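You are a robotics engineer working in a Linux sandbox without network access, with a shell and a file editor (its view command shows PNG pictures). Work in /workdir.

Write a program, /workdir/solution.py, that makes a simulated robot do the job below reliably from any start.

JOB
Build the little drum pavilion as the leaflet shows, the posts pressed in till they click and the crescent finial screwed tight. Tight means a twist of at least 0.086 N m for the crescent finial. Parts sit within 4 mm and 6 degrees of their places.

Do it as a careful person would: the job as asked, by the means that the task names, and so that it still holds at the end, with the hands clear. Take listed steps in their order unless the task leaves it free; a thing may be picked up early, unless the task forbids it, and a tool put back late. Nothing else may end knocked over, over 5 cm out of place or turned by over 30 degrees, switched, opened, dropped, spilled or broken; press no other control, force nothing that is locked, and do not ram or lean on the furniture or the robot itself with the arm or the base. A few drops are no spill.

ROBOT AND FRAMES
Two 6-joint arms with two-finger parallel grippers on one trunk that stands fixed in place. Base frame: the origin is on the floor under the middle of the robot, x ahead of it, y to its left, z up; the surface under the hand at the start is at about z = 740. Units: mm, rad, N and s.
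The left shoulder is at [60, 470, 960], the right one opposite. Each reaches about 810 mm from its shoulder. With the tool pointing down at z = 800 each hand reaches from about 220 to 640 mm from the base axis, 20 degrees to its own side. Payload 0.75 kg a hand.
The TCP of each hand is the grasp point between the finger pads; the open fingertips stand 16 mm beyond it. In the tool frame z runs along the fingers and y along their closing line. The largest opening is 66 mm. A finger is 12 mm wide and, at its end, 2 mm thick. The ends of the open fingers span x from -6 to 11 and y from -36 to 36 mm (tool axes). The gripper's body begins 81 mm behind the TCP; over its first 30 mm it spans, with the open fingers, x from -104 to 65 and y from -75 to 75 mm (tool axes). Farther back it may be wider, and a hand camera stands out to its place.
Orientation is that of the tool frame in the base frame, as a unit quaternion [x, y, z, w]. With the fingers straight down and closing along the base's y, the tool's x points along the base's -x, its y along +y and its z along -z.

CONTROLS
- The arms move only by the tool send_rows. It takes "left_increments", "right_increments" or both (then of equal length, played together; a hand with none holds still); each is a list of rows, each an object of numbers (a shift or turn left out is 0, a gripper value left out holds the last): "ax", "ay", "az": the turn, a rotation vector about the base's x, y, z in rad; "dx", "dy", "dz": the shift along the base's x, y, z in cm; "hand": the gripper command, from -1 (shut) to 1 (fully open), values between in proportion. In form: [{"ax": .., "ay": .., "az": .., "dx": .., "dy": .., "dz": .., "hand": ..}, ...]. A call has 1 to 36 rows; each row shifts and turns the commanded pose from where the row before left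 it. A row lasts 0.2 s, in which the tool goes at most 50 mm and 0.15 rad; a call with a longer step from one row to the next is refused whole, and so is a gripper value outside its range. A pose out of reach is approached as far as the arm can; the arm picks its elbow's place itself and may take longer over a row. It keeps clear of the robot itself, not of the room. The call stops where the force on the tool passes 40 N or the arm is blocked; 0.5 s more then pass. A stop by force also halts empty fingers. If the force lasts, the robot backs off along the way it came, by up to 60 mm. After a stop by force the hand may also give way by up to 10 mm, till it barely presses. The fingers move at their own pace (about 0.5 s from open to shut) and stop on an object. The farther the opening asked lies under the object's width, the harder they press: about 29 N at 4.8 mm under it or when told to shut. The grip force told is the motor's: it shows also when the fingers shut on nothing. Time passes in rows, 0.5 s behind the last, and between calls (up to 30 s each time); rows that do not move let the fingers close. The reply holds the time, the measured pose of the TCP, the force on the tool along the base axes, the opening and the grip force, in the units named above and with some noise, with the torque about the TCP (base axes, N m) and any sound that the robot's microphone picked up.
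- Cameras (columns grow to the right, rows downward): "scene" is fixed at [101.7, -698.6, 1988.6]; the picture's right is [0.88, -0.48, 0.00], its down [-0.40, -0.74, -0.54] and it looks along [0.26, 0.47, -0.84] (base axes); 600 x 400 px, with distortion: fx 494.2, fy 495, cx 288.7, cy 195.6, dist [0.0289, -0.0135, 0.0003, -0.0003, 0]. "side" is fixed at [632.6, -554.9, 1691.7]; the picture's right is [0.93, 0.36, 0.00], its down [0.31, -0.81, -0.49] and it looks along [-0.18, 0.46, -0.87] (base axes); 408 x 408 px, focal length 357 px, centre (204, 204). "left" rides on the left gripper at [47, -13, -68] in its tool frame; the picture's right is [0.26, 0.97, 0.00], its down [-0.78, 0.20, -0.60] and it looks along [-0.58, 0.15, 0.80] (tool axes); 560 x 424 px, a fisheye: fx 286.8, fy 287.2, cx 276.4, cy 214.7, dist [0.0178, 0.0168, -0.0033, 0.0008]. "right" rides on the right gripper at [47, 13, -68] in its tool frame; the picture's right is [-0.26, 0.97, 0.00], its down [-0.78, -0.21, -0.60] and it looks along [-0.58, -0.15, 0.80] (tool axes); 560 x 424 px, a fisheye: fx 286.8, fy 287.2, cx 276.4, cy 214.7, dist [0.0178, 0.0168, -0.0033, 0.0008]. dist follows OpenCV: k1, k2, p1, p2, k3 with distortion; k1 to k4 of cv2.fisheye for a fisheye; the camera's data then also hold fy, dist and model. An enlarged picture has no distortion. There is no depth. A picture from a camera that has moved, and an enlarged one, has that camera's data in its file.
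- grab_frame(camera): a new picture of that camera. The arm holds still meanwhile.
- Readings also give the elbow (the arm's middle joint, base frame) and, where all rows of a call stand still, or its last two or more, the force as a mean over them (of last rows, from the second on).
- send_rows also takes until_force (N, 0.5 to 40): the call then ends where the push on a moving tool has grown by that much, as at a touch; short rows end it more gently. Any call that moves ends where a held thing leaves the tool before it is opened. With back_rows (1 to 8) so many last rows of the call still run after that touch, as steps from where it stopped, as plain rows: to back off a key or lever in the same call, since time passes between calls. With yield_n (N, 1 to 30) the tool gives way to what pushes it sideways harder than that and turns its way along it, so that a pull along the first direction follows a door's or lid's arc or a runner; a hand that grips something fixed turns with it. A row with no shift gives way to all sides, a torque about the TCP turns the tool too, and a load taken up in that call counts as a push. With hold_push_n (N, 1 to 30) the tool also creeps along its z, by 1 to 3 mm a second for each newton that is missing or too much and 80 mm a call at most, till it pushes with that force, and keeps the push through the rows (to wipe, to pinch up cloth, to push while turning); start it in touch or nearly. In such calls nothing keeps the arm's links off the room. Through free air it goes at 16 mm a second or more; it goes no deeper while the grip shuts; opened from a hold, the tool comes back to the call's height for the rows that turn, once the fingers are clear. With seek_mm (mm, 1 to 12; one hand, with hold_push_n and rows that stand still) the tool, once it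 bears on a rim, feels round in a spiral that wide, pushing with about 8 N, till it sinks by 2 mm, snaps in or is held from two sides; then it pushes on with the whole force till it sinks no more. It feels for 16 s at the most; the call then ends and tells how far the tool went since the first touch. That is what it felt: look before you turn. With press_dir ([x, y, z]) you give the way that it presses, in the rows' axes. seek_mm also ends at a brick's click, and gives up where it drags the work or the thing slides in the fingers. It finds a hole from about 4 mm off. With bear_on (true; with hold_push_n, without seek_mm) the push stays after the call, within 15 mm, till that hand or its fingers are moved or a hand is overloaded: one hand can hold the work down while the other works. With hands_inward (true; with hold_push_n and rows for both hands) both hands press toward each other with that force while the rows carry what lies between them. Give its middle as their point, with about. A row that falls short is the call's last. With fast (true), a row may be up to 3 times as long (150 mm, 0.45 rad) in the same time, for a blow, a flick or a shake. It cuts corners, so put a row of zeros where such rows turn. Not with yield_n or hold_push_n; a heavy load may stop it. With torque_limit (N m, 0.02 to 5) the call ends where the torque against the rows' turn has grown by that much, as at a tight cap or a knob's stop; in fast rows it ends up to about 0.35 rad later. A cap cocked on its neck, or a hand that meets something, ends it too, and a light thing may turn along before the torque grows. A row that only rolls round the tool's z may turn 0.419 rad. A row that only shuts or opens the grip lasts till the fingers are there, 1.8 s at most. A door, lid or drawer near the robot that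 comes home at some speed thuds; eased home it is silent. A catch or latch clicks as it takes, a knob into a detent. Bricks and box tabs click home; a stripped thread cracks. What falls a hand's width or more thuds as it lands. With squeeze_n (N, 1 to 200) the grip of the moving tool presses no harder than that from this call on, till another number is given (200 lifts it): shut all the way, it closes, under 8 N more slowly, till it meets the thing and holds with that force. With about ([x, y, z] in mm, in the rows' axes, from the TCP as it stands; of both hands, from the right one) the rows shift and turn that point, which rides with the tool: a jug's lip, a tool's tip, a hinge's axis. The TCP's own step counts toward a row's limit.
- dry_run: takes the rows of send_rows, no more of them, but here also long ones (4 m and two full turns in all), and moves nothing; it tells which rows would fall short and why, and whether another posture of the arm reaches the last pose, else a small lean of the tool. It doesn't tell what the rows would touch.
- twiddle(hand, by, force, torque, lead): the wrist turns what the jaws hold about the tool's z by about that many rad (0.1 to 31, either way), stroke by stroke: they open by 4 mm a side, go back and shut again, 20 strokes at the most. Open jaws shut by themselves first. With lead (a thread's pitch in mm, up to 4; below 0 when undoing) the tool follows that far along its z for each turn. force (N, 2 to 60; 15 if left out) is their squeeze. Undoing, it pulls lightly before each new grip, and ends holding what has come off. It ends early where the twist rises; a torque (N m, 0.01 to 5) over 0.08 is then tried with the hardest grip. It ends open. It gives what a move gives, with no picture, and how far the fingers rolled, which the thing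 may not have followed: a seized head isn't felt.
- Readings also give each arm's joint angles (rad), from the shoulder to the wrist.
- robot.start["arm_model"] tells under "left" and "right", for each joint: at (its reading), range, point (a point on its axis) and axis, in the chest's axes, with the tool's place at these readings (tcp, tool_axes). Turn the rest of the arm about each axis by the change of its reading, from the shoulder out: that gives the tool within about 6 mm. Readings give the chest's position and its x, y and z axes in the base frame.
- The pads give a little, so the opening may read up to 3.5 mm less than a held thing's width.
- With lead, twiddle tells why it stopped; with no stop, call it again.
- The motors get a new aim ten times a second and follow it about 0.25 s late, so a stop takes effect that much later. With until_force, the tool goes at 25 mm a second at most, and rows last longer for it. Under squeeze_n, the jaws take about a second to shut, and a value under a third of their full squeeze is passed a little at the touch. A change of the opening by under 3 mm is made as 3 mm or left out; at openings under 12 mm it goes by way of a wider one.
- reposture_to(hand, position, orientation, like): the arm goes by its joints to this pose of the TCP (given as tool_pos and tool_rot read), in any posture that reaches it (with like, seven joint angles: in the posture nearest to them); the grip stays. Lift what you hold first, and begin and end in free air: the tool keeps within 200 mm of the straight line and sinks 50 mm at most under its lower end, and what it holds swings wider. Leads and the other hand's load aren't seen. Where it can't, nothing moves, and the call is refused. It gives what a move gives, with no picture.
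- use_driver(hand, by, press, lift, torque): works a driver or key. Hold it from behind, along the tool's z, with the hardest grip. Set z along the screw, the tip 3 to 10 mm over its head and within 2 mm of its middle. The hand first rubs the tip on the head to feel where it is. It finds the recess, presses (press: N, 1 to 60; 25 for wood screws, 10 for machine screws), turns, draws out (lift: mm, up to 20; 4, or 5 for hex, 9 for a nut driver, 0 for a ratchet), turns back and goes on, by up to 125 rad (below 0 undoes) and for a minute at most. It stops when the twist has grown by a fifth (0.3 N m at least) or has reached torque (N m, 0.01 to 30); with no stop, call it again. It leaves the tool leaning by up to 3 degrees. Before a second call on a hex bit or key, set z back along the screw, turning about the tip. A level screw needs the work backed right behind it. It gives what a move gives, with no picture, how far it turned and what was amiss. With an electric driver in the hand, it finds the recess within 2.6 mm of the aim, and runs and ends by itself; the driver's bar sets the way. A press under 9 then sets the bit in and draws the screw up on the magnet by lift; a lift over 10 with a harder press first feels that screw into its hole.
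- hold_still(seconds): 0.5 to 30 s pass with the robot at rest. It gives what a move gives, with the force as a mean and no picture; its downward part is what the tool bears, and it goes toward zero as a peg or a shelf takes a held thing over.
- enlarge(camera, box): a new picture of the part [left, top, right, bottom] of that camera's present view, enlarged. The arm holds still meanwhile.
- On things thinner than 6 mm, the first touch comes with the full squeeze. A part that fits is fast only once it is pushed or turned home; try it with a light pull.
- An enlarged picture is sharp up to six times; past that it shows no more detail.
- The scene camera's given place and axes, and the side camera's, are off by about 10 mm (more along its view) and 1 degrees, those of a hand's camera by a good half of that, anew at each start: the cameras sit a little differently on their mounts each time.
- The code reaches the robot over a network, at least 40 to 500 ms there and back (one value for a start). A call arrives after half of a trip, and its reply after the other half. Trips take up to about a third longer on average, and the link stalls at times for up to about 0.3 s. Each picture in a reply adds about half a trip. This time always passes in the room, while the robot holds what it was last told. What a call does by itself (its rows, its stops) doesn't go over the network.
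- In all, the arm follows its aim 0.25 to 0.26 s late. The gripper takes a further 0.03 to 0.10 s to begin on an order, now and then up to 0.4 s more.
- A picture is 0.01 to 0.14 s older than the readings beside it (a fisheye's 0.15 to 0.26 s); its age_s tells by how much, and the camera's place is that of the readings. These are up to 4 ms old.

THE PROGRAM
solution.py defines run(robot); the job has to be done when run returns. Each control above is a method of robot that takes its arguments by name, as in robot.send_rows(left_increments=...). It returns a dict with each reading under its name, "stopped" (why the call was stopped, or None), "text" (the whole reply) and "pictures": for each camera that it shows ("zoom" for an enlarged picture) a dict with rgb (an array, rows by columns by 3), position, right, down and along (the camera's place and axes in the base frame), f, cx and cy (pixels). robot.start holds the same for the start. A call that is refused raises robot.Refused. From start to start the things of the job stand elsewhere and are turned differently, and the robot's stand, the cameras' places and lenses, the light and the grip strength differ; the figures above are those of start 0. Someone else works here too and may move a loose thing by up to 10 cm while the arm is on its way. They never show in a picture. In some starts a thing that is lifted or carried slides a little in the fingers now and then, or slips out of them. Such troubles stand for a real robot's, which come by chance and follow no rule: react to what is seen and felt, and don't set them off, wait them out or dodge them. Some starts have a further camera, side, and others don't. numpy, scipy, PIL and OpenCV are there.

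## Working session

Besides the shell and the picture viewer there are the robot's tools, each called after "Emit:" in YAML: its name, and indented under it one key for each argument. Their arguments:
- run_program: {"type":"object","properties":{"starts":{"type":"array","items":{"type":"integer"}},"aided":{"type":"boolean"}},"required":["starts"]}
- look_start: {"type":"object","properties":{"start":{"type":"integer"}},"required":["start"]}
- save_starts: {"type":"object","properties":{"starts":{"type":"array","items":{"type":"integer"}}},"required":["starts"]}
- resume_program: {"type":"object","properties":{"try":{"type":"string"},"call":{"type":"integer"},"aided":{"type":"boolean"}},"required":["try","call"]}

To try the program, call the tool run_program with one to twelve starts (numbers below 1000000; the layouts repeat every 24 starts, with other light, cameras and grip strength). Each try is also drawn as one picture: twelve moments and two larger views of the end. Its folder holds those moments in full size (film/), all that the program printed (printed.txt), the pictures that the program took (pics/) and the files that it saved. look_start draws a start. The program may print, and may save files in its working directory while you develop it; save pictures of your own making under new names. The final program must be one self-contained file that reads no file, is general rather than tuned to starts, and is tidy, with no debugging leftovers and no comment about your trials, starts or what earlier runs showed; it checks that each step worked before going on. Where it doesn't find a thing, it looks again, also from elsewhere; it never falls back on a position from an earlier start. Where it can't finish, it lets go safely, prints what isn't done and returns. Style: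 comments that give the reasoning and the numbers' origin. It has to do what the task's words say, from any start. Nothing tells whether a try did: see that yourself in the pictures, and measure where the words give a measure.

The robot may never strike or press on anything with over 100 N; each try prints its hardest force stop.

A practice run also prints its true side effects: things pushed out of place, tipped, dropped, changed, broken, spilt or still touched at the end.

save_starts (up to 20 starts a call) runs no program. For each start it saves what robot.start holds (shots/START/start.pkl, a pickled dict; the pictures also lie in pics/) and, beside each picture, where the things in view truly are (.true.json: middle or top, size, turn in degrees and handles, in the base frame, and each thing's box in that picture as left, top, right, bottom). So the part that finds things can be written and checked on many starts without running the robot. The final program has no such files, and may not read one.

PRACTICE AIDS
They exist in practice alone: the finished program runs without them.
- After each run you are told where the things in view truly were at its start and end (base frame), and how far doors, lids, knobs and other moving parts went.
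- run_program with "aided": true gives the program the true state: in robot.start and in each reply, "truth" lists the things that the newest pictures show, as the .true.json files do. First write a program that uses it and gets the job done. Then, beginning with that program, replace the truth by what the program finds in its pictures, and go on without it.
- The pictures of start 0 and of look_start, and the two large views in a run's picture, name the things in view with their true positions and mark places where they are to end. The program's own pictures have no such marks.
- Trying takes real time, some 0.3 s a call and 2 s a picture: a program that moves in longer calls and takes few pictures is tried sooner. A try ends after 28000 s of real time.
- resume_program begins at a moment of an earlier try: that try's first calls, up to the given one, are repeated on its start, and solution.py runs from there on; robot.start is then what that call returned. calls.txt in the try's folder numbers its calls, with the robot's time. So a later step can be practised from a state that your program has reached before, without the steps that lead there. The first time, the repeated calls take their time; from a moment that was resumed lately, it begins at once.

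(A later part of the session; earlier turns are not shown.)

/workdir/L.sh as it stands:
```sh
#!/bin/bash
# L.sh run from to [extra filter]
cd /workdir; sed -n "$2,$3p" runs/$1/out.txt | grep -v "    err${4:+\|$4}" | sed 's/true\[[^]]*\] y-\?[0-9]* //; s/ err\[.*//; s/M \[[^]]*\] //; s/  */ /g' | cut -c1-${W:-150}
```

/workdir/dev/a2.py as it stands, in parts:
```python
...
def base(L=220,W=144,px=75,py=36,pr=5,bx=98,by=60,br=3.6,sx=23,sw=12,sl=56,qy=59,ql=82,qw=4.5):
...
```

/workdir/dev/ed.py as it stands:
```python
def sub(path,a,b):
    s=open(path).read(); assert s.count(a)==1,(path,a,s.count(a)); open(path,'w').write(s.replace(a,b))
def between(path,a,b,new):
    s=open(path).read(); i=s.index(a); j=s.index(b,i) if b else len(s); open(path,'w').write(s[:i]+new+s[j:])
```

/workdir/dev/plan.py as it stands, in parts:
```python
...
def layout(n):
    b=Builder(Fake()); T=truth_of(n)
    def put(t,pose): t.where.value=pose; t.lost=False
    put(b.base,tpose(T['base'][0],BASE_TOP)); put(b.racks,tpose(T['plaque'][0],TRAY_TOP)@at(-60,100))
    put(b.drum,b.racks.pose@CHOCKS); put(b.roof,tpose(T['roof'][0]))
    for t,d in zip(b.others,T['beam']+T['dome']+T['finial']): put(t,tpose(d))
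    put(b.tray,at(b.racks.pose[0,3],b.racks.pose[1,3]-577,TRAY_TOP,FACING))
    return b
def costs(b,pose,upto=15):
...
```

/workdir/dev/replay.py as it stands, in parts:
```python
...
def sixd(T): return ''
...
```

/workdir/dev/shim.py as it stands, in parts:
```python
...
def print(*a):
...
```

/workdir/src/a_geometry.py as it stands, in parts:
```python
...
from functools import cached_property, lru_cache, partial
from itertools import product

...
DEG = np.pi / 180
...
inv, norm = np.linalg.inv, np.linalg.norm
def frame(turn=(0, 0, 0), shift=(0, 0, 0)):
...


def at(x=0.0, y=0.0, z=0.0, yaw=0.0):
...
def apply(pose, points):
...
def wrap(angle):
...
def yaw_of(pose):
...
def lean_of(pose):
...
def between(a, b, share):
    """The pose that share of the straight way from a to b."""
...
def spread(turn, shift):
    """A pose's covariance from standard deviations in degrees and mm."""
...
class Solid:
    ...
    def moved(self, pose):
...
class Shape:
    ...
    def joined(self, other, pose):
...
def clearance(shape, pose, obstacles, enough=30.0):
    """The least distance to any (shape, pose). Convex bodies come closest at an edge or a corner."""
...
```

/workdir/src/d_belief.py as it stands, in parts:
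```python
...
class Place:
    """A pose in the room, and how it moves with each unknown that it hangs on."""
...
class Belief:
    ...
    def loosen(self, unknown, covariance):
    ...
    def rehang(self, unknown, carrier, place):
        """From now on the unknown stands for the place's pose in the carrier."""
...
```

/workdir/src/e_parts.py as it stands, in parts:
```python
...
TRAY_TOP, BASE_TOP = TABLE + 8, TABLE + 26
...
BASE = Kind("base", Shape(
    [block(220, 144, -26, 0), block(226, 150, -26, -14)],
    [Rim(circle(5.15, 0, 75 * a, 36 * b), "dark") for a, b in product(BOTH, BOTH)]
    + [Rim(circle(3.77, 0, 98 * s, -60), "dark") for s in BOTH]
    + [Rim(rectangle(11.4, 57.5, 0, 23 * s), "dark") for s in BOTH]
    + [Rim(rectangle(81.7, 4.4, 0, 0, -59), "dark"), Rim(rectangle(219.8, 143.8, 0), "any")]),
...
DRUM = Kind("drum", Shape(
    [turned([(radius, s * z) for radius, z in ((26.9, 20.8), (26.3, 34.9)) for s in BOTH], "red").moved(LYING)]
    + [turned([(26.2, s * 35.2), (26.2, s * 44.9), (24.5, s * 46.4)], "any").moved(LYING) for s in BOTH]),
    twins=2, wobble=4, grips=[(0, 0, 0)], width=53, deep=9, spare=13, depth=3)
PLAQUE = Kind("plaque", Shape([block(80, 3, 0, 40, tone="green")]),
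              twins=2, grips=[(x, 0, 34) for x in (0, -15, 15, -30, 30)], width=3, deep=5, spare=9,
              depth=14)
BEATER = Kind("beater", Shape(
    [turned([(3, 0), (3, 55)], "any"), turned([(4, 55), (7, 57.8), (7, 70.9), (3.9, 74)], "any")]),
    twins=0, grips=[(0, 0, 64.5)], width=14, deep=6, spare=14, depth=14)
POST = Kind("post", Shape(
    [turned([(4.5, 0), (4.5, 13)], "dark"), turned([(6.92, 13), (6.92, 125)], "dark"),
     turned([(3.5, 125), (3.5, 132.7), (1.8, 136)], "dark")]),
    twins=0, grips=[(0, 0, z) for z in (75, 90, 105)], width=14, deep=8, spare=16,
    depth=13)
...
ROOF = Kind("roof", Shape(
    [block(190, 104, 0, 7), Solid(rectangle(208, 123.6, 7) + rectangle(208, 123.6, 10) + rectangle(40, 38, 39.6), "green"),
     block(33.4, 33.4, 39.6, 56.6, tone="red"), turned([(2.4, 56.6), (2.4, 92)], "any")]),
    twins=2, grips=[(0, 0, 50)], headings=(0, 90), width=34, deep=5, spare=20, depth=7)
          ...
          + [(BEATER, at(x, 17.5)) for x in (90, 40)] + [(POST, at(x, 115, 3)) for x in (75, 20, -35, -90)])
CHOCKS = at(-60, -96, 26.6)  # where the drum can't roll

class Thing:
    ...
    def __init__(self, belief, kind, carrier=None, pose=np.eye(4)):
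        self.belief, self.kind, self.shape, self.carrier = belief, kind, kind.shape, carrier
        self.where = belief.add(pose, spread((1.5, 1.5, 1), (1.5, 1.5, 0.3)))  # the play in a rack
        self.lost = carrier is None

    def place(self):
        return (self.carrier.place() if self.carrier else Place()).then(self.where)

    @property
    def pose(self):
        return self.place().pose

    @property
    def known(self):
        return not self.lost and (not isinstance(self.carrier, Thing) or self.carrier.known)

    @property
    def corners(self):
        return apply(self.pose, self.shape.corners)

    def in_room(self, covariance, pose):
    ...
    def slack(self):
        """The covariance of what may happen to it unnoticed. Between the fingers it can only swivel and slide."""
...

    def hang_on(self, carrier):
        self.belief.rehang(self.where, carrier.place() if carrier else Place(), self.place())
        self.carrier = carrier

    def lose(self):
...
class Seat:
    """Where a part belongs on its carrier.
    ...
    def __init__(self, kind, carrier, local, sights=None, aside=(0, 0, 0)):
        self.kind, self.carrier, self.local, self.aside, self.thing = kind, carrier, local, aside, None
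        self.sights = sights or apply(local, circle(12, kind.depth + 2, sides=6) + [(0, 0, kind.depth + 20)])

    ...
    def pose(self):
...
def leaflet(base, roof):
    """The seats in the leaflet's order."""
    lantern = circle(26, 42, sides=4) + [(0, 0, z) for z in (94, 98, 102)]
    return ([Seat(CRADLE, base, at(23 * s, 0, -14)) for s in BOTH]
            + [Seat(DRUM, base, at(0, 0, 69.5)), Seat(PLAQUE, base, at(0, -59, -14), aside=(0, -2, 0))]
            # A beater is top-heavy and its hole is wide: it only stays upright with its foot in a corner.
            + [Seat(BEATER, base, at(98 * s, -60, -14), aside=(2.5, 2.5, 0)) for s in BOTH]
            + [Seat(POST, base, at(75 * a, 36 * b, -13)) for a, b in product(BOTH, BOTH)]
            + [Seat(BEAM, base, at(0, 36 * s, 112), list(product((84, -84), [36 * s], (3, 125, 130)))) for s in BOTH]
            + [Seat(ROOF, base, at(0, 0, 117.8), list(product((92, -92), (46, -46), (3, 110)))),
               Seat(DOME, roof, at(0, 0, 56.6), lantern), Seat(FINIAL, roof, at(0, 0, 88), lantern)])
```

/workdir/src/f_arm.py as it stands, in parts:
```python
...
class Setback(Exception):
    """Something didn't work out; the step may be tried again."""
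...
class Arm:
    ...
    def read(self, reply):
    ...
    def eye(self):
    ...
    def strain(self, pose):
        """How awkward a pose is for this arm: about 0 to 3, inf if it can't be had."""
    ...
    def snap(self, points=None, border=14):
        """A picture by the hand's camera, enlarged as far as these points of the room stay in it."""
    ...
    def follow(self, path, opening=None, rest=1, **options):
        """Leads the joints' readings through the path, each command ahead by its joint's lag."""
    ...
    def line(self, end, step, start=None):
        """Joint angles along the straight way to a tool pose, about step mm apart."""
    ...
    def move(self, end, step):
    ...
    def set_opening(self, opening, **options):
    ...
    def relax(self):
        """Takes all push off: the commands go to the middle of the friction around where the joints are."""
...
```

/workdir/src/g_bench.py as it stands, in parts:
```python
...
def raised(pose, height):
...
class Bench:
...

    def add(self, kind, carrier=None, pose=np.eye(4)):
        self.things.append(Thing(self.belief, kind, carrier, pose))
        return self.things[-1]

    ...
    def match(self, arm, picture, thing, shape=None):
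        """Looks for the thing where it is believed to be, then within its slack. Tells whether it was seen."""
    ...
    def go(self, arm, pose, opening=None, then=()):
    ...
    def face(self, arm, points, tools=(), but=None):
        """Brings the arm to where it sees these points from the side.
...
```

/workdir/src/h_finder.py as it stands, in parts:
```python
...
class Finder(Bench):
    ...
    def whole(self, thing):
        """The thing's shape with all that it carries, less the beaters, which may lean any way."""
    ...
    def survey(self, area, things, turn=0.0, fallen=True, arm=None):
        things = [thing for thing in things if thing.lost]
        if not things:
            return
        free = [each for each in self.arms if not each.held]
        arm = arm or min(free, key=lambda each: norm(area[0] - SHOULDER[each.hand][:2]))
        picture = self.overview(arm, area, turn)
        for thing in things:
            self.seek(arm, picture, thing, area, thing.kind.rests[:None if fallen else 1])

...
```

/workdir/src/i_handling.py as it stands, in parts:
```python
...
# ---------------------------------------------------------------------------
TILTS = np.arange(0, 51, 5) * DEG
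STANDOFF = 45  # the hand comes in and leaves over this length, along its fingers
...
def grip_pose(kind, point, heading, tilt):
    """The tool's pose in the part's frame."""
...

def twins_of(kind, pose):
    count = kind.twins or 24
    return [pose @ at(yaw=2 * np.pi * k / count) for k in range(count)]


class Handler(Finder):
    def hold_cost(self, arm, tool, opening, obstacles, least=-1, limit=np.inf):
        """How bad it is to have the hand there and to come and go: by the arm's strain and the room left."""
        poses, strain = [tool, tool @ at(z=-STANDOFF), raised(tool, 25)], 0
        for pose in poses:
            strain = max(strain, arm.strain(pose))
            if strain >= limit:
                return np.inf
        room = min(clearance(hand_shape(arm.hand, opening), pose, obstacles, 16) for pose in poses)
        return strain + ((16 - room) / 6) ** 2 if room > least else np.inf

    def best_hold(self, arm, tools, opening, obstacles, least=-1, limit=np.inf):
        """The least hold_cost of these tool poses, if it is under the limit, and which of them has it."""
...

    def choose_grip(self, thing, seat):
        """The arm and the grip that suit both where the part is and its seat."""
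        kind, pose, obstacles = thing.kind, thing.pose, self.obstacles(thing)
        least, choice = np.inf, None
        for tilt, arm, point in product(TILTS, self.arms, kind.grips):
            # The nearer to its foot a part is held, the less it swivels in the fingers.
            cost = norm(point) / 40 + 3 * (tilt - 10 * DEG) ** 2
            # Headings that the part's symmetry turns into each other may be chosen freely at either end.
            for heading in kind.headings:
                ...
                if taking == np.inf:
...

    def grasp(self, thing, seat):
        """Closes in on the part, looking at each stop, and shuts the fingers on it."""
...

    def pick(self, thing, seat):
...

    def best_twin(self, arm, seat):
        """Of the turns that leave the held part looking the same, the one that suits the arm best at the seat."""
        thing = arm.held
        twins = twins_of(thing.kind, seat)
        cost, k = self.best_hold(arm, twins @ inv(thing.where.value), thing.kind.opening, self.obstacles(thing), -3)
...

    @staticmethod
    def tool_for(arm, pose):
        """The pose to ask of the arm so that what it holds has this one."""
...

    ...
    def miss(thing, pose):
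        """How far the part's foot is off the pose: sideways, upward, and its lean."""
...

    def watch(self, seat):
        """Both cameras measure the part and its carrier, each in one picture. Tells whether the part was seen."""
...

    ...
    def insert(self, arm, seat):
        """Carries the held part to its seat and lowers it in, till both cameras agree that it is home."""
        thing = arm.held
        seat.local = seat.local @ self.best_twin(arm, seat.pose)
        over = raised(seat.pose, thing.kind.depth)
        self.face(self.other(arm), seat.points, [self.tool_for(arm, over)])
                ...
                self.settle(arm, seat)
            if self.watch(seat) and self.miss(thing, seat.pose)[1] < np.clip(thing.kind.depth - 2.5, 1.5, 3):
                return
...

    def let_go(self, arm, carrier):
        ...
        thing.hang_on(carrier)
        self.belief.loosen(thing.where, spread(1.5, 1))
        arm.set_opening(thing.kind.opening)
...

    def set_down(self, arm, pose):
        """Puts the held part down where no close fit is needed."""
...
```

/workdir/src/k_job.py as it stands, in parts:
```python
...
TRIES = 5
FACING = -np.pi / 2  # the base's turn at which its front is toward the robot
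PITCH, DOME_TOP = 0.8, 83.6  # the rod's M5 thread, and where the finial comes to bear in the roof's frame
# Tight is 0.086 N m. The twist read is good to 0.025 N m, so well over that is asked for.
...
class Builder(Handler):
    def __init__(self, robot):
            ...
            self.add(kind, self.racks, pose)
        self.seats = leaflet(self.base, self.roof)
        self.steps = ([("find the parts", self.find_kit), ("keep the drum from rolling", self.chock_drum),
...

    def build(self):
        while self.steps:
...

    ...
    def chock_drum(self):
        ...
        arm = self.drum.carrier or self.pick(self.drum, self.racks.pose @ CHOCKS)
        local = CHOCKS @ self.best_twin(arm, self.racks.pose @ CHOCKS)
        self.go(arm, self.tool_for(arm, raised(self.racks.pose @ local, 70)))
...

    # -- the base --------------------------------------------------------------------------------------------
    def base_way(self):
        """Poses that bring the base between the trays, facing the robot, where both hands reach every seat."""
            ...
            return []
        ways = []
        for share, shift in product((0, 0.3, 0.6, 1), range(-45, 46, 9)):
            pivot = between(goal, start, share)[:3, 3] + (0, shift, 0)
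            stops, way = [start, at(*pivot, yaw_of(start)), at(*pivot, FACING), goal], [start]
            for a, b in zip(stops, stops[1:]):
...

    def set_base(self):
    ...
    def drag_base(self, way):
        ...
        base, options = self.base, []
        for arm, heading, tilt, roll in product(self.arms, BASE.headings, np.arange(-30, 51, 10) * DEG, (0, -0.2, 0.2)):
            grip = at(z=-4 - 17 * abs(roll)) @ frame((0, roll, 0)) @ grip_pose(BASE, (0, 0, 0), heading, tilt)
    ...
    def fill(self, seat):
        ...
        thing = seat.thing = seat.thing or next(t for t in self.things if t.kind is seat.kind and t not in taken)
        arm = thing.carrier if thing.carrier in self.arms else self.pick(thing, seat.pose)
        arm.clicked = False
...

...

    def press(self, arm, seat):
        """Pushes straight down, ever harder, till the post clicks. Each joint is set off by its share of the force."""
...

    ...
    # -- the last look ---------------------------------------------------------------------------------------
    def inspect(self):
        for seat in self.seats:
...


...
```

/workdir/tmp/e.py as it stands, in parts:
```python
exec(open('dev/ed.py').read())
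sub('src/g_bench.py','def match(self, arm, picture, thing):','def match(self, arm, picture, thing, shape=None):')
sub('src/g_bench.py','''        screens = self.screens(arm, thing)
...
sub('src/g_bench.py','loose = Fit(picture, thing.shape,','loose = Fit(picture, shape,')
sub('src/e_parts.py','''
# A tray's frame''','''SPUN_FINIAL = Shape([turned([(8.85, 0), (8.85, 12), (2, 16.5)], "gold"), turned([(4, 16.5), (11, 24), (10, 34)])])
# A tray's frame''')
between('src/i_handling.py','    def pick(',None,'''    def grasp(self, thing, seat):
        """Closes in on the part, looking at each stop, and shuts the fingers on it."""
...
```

View /workdir/tmp/a.png

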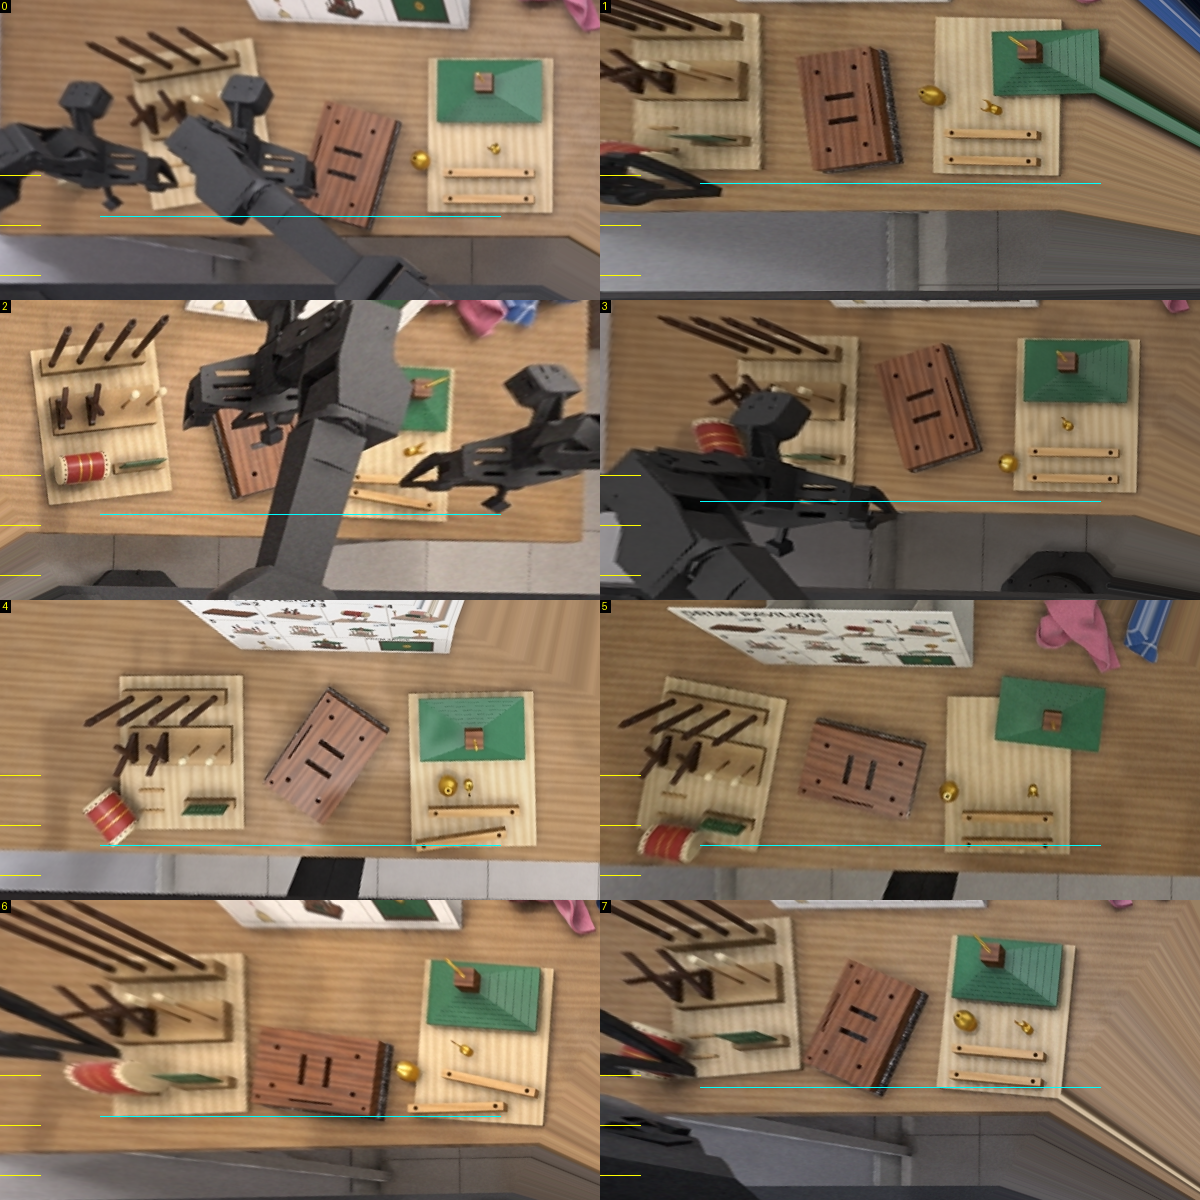

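```bash
cd /workdir && export OMP_NUM_THREADS=1 OPENBLAS_NUM_THREADS=1; python3 - <<'E'
exec(open('dev/ed.py').read())
p='src/i_handling.py'
between(p,'def twins_of','class Handler','''def twins_of(kind):
    """The turns that leave a part looking the same. The drum is also round about its x."""
    count = kind.twins or 24
    rolls = np.arange(0, 360, 15) * DEG if kind is DRUM else (0,)
    return np.array([at(yaw=2 * np.pi * k / count) @ frame((roll, 0, 0)) for k in range(count) for roll in rolls])


''')
between(p,'    def choose_grip','    def grasp','''    def takings(self, thing):
        """The ways to take a part where it is, best first: (cost, arm, grip, the grip and all its twins)."""
        kind, obstacles, options = thing.kind, self.obstacles(thing), []
        for arm, point, heading, tilt in product(self.arms, kind.grips, kind.headings, TILTS):
            grips = twins_of(kind) @ grip_pose(kind, point, heading, tilt)
            cost, k = self.best_hold(arm, thing.pose @ grips, kind.opening, obstacles)
            if cost < np.inf:  # the nearer to its foot a part is held, the less it swivels in the fingers
                options.append((cost + norm(point) / 40 + 3 * (tilt - 10 * DEG) ** 2, arm, grips[k], grips))
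        return sorted(options, key=lambda option: option[0])

    def choose_grip(self, thing, seat):
        """The arm and the grip that suit both where the part is and its seat."""
        least, choice, obstacles = np.inf, None, self.obstacles(thing)
        for cost, arm, grip, grips in self.takings(thing):
            cost += self.best_hold(arm, seat @ grips, thing.kind.opening, obstacles, limit=least - cost)[0]
            if cost < least:
                least, choice = cost, (arm, grip)
        if not choice:
            raise Setback(f"no grip for the {thing.kind.name}")
        return choice

''')
sub(p,'''        """How bad it is to have the hand there and to come and go: by the arm's strain and the room left."""
''','''        """How bad it is to have the hand there and to come and go: by the arm's strain, the room left,
        and how far the fingers' closing line is from level."""
''')
sub(p,"return strain + ((16 - room) / 6) ** 2 if","return strain + ((16 - room) / 6) ** 2 + 12 * tool[2, 1] ** 2 if")
between(p,'    def best_twin','    @staticmethod','''    def choose_twin(self, arm, seat):
        """Of the frames that the held part may be given, takes the one that suits the arm best at the seat."""
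        thing, twins = arm.held, twins_of(arm.held.kind)
        cost, k = self.best_hold(arm, seat @ inv(thing.where.value @ twins), thing.kind.opening, self.obstacles(thing), -3)
        if cost == np.inf:
            raise Setback(f"the {thing.kind.name} can't be put in as it is held")
        thing.hang_on(arm, twins[k])

''')
sub(p,"        seat.local = seat.local @ self.best_twin(arm, seat.pose)\n","        self.choose_twin(arm, seat.pose)\n")
sub(p,"        thing = arm.held\n        self.choose_twin","        thing, arm.clicked = arm.held, False\n        self.choose_twin")
sub(p,"np.clip(thing.kind.depth - 2.5, 1.5, 3):","np.clip(thing.kind.depth - 2.5, 1.5, 3) or arm.clicked:")
sub(p,"self.belief.loosen(thing.where, spread(1.5, 1))","self.belief.loosen(thing.where, spread(2.5, 1))")
sub(p,"TILTS = np.arange(0, 51, 5) * DEG","TILTS = np.arange(0, 56, 5) * DEG")
p='src/e_parts.py'
sub(p,'''    def hang_on(self, carrier):
        self.belief.rehang(self.where, carrier.place() if carrier else Place(), self.place())''','''    def hang_on(self, carrier, twin=np.eye(4)):
        self.belief.rehang(self.where, carrier.place() if carrier else Place(), self.place().moved(twin))''')
sub(p,'''            # A beater is top-heavy and its hole is wide: it only stays upright with its foot in a corner.
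''','')
sub(p,", aside=(2.5, 2.5, 0))",")")
p='src/k_job.py'
sub(p,'''FACING = -np.pi / 2  # the base's turn at which its front is toward the robot
''','''FACINGS = np.array([-90, -100, -110, -120]) * DEG  # turns of the base that have its front toward the robot
''')
between(p,'        self.seats = leaflet','    def build','''        self.seats, self.facing = leaflet(self.base, self.roof), None
        self.steps = [("find the parts", self.find_kit), ("keep the drum from rolling", self.chock_drum),
                      ("set the base in reach", self.set_base)]
        for kind, seats in groupby(self.seats, lambda seat: seat.kind):
            self.steps += [(f"put in a {kind.name}", partial(self.fill, seat)) for seat in seats]
            if kind is POST:  # the clicks jolt the base, and the roof will be in the way
                self.steps.append(("check the parts on the base", partial(self.inspect, DRUM, PLAQUE, BEATER)))
        self.steps += [("screw the finial tight", self.screw),
                       ("check the pavilion", partial(self.inspect, ROOF, PLAQUE, BEATER))]

''')
between(p,'        local = CHOCKS @','    # -- the base','''        self.choose_twin(arm, self.racks.pose @ CHOCKS)
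        self.go(arm, self.tool_for(arm, raised(self.racks.pose @ CHOCKS, 70)))
        self.match(arm, arm.snap(), self.racks, self.whole(self.racks))
        self.set_down(arm, self.racks.pose @ CHOCKS)

''')
between(p,'    def base_way','        ways = []','''    def best_facing(self, goals):
        """The turn of that pose of the base at which the hands reach the seats best."""
        takings = {thing.kind: self.takings(thing) for thing in {each.kind: each for each in self.things}.values()}

        def effort(goal):
            return sum(min([30] + [cost + arm.strain(tool) for cost, arm, _, grips in takings[seat.kind]
                                   for tool in goal @ seat.in_base @ grips[::1 if seat.kind.twins else 2]])
                       for seat in self.seats) + 3 * abs(yaw_of(goal) - FACINGS[0])

        return yaw_of(min(goals, key=effort))

    def base_way(self):
        """Poses that bring the base between the trays, facing the robot, where the hands reach every seat."""
        start = self.base.pose
        things = [thing for thing in self.things if thing.known and thing.carrier is None and thing is not self.base]
        obstacles = [(thing.shape, thing.pose) for thing in things]
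        parts = [(thing.shape, thing.pose) for thing in things if thing.kind.depth]
        # The trays reach 155 mm from their middles, so there is table under the base's middle and well before it.
        x = np.mean([tray.pose[0, 3] for tray in (self.racks, self.tray) if tray.known]) - 120

        def goal_for(yaw):
            return max((at(x, y, BASE_TOP, yaw) for y in range(-200, 201, 5)),
                       key=lambda pose: clearance(BASE.shape, pose, obstacles, 12)
                       + clearance(BASE.shape, pose, parts, 50) / 8 - abs(pose[1, 3] - 10) / 20)

        self.facing = self.facing or self.best_facing([goal_for(yaw) for yaw in FACINGS])
        goal = goal_for(self.facing)
        if norm((goal - start)[:3, 3]) < 12 and abs(wrap(yaw_of(start) - self.facing)) < 6 * DEG:
            return []
''')
sub(p,"at(*pivot, FACING)","at(*pivot, self.facing)")
sub(p,"for arm, heading, tilt, roll in product(self.arms, BASE.headings,","for arm, heading, tilt, roll in product(self.free_arms, BASE.headings,")
between(p,'        arm = thing.carrier if thing.carrier in self.arms','    def press','''        if seat is self.seats[0] and thing.carrier is not self.base:
            self.set_base()  # should someone have moved it, this is the last chance to take it by its slots
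        arm = thing.carrier if thing.carrier in self.arms else None
        if thing.kind is BEATER and norm(self.miss(thing, seat.pose)[:2]) < 5:  # it only leans in its hole
            arm = arm or self.grasp(thing, seat.pose)
        else:
            arm = arm or self.pick(thing, seat.pose)
            self.insert(arm, seat)
        if thing.kind is POST:
            self.press(arm, seat)
        elif thing.kind is BEATER:
            self.balance(arm, seat)
        self.let_go(arm, seat.carrier)
        seen = self.watch(seat)
        if thing.kind is POST:  # it is one with the base now, and shows the cameras where the base is
            self.base.shape = self.base.shape.joined(thing.shape, seat.local)
            self.things.remove(thing)
        elif not seen:
            thing.lose()
            raise Setback(f"the {thing.kind.name} didn't stay")
        elif not self.sits(seat):
            raise Setback(f"the {thing.kind.name} sits askew")

    @staticmethod
    def sits(seat):
        """Whether the part is well within the 4 mm and 6 degrees allowed; a beater, whether it stands on its foot."""
        off, middle = inv(seat.pose) @ seat.thing.pose, seat.kind.shape.middle
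        lean = np.arccos(abs(off[0, 0])) if seat.kind is DRUM else lean_of(off)
        return norm(apply(off, middle) - middle) < 3.2 and lean < (1.5 if seat.kind is BEATER else 4.5) * DEG

    def balance(self, arm, seat):
        """A beater is top-heavy and its hole is wide: once it leans on the rim, it creeps over to 10 degrees.
        Its flat foot holds it up to 2.5 degrees. So it is set plumb, all push is taken off, and the fingers
        part by a hair first, which lets it come to rest between them."""
        for _ in range(4):
            if self.miss(seat.thing, seat.pose)[2] < 0.9 * DEG:
                break
            arm.move(self.tool_for(arm, raised(seat.pose, 3)), 3)
            arm.follow(arm.line(self.tool_for(arm, raised(seat.pose, -0.7)), 2))
            self.belief.loosen(seat.thing.where, seat.thing.slack() / 8)
            self.watch(seat)
        arm.relax()
        arm.set_opening(BEATER.width + 1.6)

''')
between(p,'    def inspect','def run','''    def inspect(self, *kinds):
        """Looks at these parts from two sides, and sets right any that has shifted."""
        for seat in self.seats:
            if seat.kind in kinds:
                if seat.thing.carrier is seat.carrier:
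                    self.belief.loosen(seat.thing.where, spread(2, 0.5))
                    for arm in self.arms:
                        self.face(arm, seat.points, but=seat.thing)
                    if not self.watch(seat) and not self.watch(seat):
                        raise Setback(f"the {seat.kind.name} isn't seen in its place")
                if seat.thing.carrier is not seat.carrier or not self.sits(seat):
                    if seat.kind is ROOF:
                        raise Setback("the roof sits askew")
                    self.fill(seat)


''')
sub('src/a_geometry.py','from itertools import product','from itertools import groupby, product')
sub('src/g_bench.py','''    def add(self, kind''','''    @property
    def free_arms(self):
        return [arm for arm in self.arms if not arm.held]

    def add(self, kind''')
sub('src/h_finder.py','''        free = [each for each in self.arms if not each.held]
        arm = arm or min(free,''','''        arm = arm or min(self.free_arms,''')
p='src/e_parts.py'
sub(p,'''        self.sights = sights or''','''        self.in_base = ROOF_PLACE @ local if carrier.kind is ROOF else local
        self.sights = sights or''')
sub(p,"Seat(ROOF, base, at(0, 0, 117.8),","Seat(ROOF, base, ROOF_PLACE,")
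sub(p,"CHOCKS = at(","ROOF_PLACE = at(0, 0, 117.8)  # on the beams, in the base's frame\nCHOCKS = at(")
E
cat > tmp/p1.py <<'E'
exec(open('/workdir/dev/plan.py').read())
for n in map(int,sys.argv[1:]):
    b=layout(n); t=time.time(); w=b.base_way(); t=time.time()-t; g=w[-1] if w else b.base.pose
    rub=min(clearance(BASE.shape,p,b.obstacles(b.base)[:-2]) for p in w or [g])
    print(n,'%.0fs rub %.0f'%(t,rub),sixd(g)[2:5].round(),costs(b,g),flush=True)
E
time (python3 tmp/p1.py 0 17 5 7 11 > tmp/o1 & python3 tmp/p1.py 1 6 19 16 3 >tmp/o2; wait); cat tmp/o1 tmp/o2; ./L.sh 028_start0 1951 1960
```

```text
STEP check all parts 1210 t2196
#1211 t2201 l go/face 13 p [264.2 68.1 880.5] F [-1.2 -0.6 2.6] o 65.9 0.1 
#1212 t2206 r go/face 15 p [ 407.5 -132.5 850.4] F [-6.4 -2.7 1.2] o 65.9 0.0 
 v1213 l base ok 0.99/156/1.1 d [ 0.1 -0.4 0.2 0.8 0.2 1.2] T0
 v1213 l plaque ok 1.00/200/0.3 d [-0.4 0.1 0.1 -0.1 0.2 -0.3] T0
 v1214 r base ok 0.88/119/1.0 d [-0.0 -0.1 0.1 0.5 -0.6 -1.5] T0
 v1214 r plaque ok 0.59/65/3.9 0.87/88/2.0 d [ 0.6 -1.1 1.8 1.0 -0.1 -3.9] T0
>>> plaque True False [ 0.2 -1.0 1.8 1.7 0.5 -4.1]Traceback (most recent call last):
  File "/workdir/tmp/p1.py", line 3, in <module>
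    b=layout(n); t=time.time(); w=b.base_way(); t=time.time()-t; g=w[-1] if w else b.base.pose
  File "<string>", line 18, in layout
NameError: name 'FACING' is not defined. Did you mean: 'FACINGS'?
Traceback (most recent call last):
  File "/workdir/tmp/p1.py", line 3, in <module>
    b=layout(n); t=time.time(); w=b.base_way(); t=time.time()-t; g=w[-1] if w else b.base.pose
  File "<string>", line 18, in layout
NameError: name 'FACING' is not defined. Did you mean: 'FACINGS'?

real	0m1.027s
user	0m1.654s
sys	0m0.210s
```

```bash
cd /workdir && export OMP_NUM_THREADS=1 OPENBLAS_NUM_THREADS=1; sed -i 's/TRAY_TOP,FACING))/TRAY_TOP,FACINGS[0]))/' dev/plan.py; python3 - <<'E'
exec(open('dev/ed.py').read())
p='src/i_handling.py'
sub(p,"    def watch(self, seat):","    def watch(self, seat, order=1):")
sub(p,'''        for arm in self.arms:
            picture = arm.snap(np''','''        for arm in self.arms[::order]:
            picture = arm.snap(np''')
p='src/k_job.py'
between(p,'''    @staticmethod
    def sits''','    def balance','''    def sits(self, seat):
        """Whether the part is well within the 4 mm and 6 degrees allowed; a beater, whether it stands on its foot.
        One camera can be misled by a wrong edge, so before a no the other has the last word."""
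        def within():
            off, middle = inv(seat.pose) @ seat.thing.pose, seat.kind.shape.middle
            lean = np.arccos(min(1, abs(off[0, 0]))) if seat.kind is DRUM else lean_of(off)
            return norm(apply(off, middle) - middle) < 3.2 and lean < (1.5 if seat.kind is BEATER else 4.5) * DEG

        return within() or self.watch(seat, -1) and within()

''')
E
time (python3 tmp/p1.py 0 17 5 7 11 > tmp/o1 & python3 tmp/p1.py 1 6 19 16 3 >tmp/o2; wait); cat tmp/o1 tmp/o2
```

```text
Traceback (most recent call last):
  File "/workdir/tmp/p1.py", line 5, in <module>
    print(n,'%.0fs rub %.0f'%(t,rub),sixd(g)[2:5].round(),costs(b,g),flush=True)
                                                          ~~~~~^^^^^
  File "<string>", line 26, in costs
TypeError: twins_of() takes 1 positional argument but 2 were given
Traceback (most recent call last):
  File "/workdir/tmp/p1.py", line 5, in <module>
    print(n,'%.0fs rub %.0f'%(t,rub),sixd(g)[2:5].round(),costs(b,g),flush=True)
                                                          ~~~~~^^^^^
  File "<string>", line 26, in costs
TypeError: twins_of() takes 1 positional argument but 2 were given

real	0m9.059s
user	0m15.688s
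sys	0m0.251s
```

```bash
cd /workdir && ls && wc -l src/*.py dev/*.py && cat mk.sh && cat dev/plan.py && cat tmp/p1.py
```

```text
L.sh
dev
mk.sh
old
pics
runs
shots
solution.py
src
start0
summ.py
tmp
v.sh
   179 src/a_geometry.py
    61 src/b_kinematics.py
   263 src/c_vision.py
    83 src/d_belief.py
   186 src/e_parts.py
   191 src/f_arm.py
   177 src/g_bench.py
    86 src/h_finder.py
   200 src/i_handling.py
   330 src/k_job.py
    28 dev/a1.py
    29 dev/a10.py
     8 dev/a11.py
    24 dev/a12.py
    27 dev/a13.py
    27 dev/a14.py
    23 dev/a2.py
    40 dev/a3.py
    22 dev/a4.py
    43 dev/a5.py
    10 dev/a6.py
    14 dev/a7.py
     5 dev/a8.py
     4 dev/a9.py
    37 dev/aid.py
    47 dev/base.py
    44 dev/cal.py
     1 dev/ck.py
    27 dev/e1.py
    44 dev/e2.py
    26 dev/e3.py
    16 dev/e4.py
     4 dev/ed.py
    15 dev/errs.py
    51 dev/geo.py
    62 dev/lib0.py
    55 dev/lib1.py
    11 dev/m1.py
    18 dev/meas.py
    15 dev/mont.py
    30 dev/plan.py
    20 dev/refit.py
    33 dev/replay.py
     5 dev/res.py
     6 dev/sel.py
    82 dev/shim.py
    43 dev/t1.py
    17 dev/t2.py
    24 dev/t3.py
    36 dev/t4.py
    21 dev/t5.py
    28 dev/t6.py
     9 dev/tilt.py
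     7 dev/tr.py
  2894 total
#!/bin/bash
# mk.sh            -> final file;  mk.sh shim [aid t1 ...] -> with dev additions
cd /workdir
python3 - "$@" <<'PY'
import glob,sys
s='\n\n'.join(open(f).read() for f in sorted(glob.glob('src/[a-y]_*.py')))
for n in sys.argv[1:]: s+='\n'+open(f'dev/{n}.py').read()
compile(s,'solution.py','exec'); open('solution.py','w').write(s)
PY
exec(open('/workdir/dev/base.py').read())
class Fake:
    start=pickle.load(open('/workdir/shots/0/start.pkl','rb'))
def truth_of(n):
    seen={}
    for f in glob.glob(f'/workdir/shots/{n}/**/*.true.json',recursive=True):
        d=json.load(open(f)); d=d if isinstance(d,list) else d.get('things')
        for t in d: seen[(t['name'],tuple(t['centre']))]=t
    out={}
    for t in seen.values(): out.setdefault(t['name'].split()[-1],[]).append(t)
    return out
def layout(n):
    b=Builder(Fake()); T=truth_of(n)
    def put(t,pose): t.where.value=pose; t.lost=False
    put(b.base,tpose(T['base'][0],BASE_TOP)); put(b.racks,tpose(T['plaque'][0],TRAY_TOP)@at(-60,100))
    put(b.drum,b.racks.pose@CHOCKS); put(b.roof,tpose(T['roof'][0]))
    for t,d in zip(b.others,T['beam']+T['dome']+T['finial']): put(t,tpose(d))
    put(b.tray,at(b.racks.pose[0,3],b.racks.pose[1,3]-577,TRAY_TOP,FACINGS[0]))
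    return b
def costs(b,pose,upto=15):
    keep=[(t,t.carrier,t.where.value) for t in b.things]; b.base.where.value=pose; out=[]; taken=[]
    for seat in b.seats[:upto]:
        t=next(t for t in b.things if t.kind is seat.kind and t not in taken); taken.append(t)
        try:
            arm,grip=b.choose_grip(t,seat.pose); obs=b.obstacles(t)
            out.append('%s%s%d:%.0f+%.0f'%(seat.kind.name[:2],arm.hand[0].upper(),np.arccos(-grip[2,2])/DEG+.5,b.hold_cost(arm,t.pose@grip,t.kind.opening,obs),min(b.hold_cost(arm,w@grip,t.kind.opening,obs) for w in twins_of(t.kind,seat.pose))))
        except Setback: out.append(seat.kind.name[:2]+'XXXX')
        t.carrier,t.where.value=seat.carrier,seat.local
    for t,c,v in keep: t.carrier,t.where.value=c,v
    return ' '.join(out)
exec(open('/workdir/dev/plan.py').read())
for n in map(int,sys.argv[1:]):
    b=layout(n); t=time.time(); w=b.base_way(); t=time.time()-t; g=w[-1] if w else b.base.pose
    rub=min(clearance(BASE.shape,p,b.obstacles(b.base)[:-2]) for p in w or [g])
    print(n,'%.0fs rub %.0f'%(t,rub),sixd(g)[2:5].round(),costs(b,g),flush=True)
```

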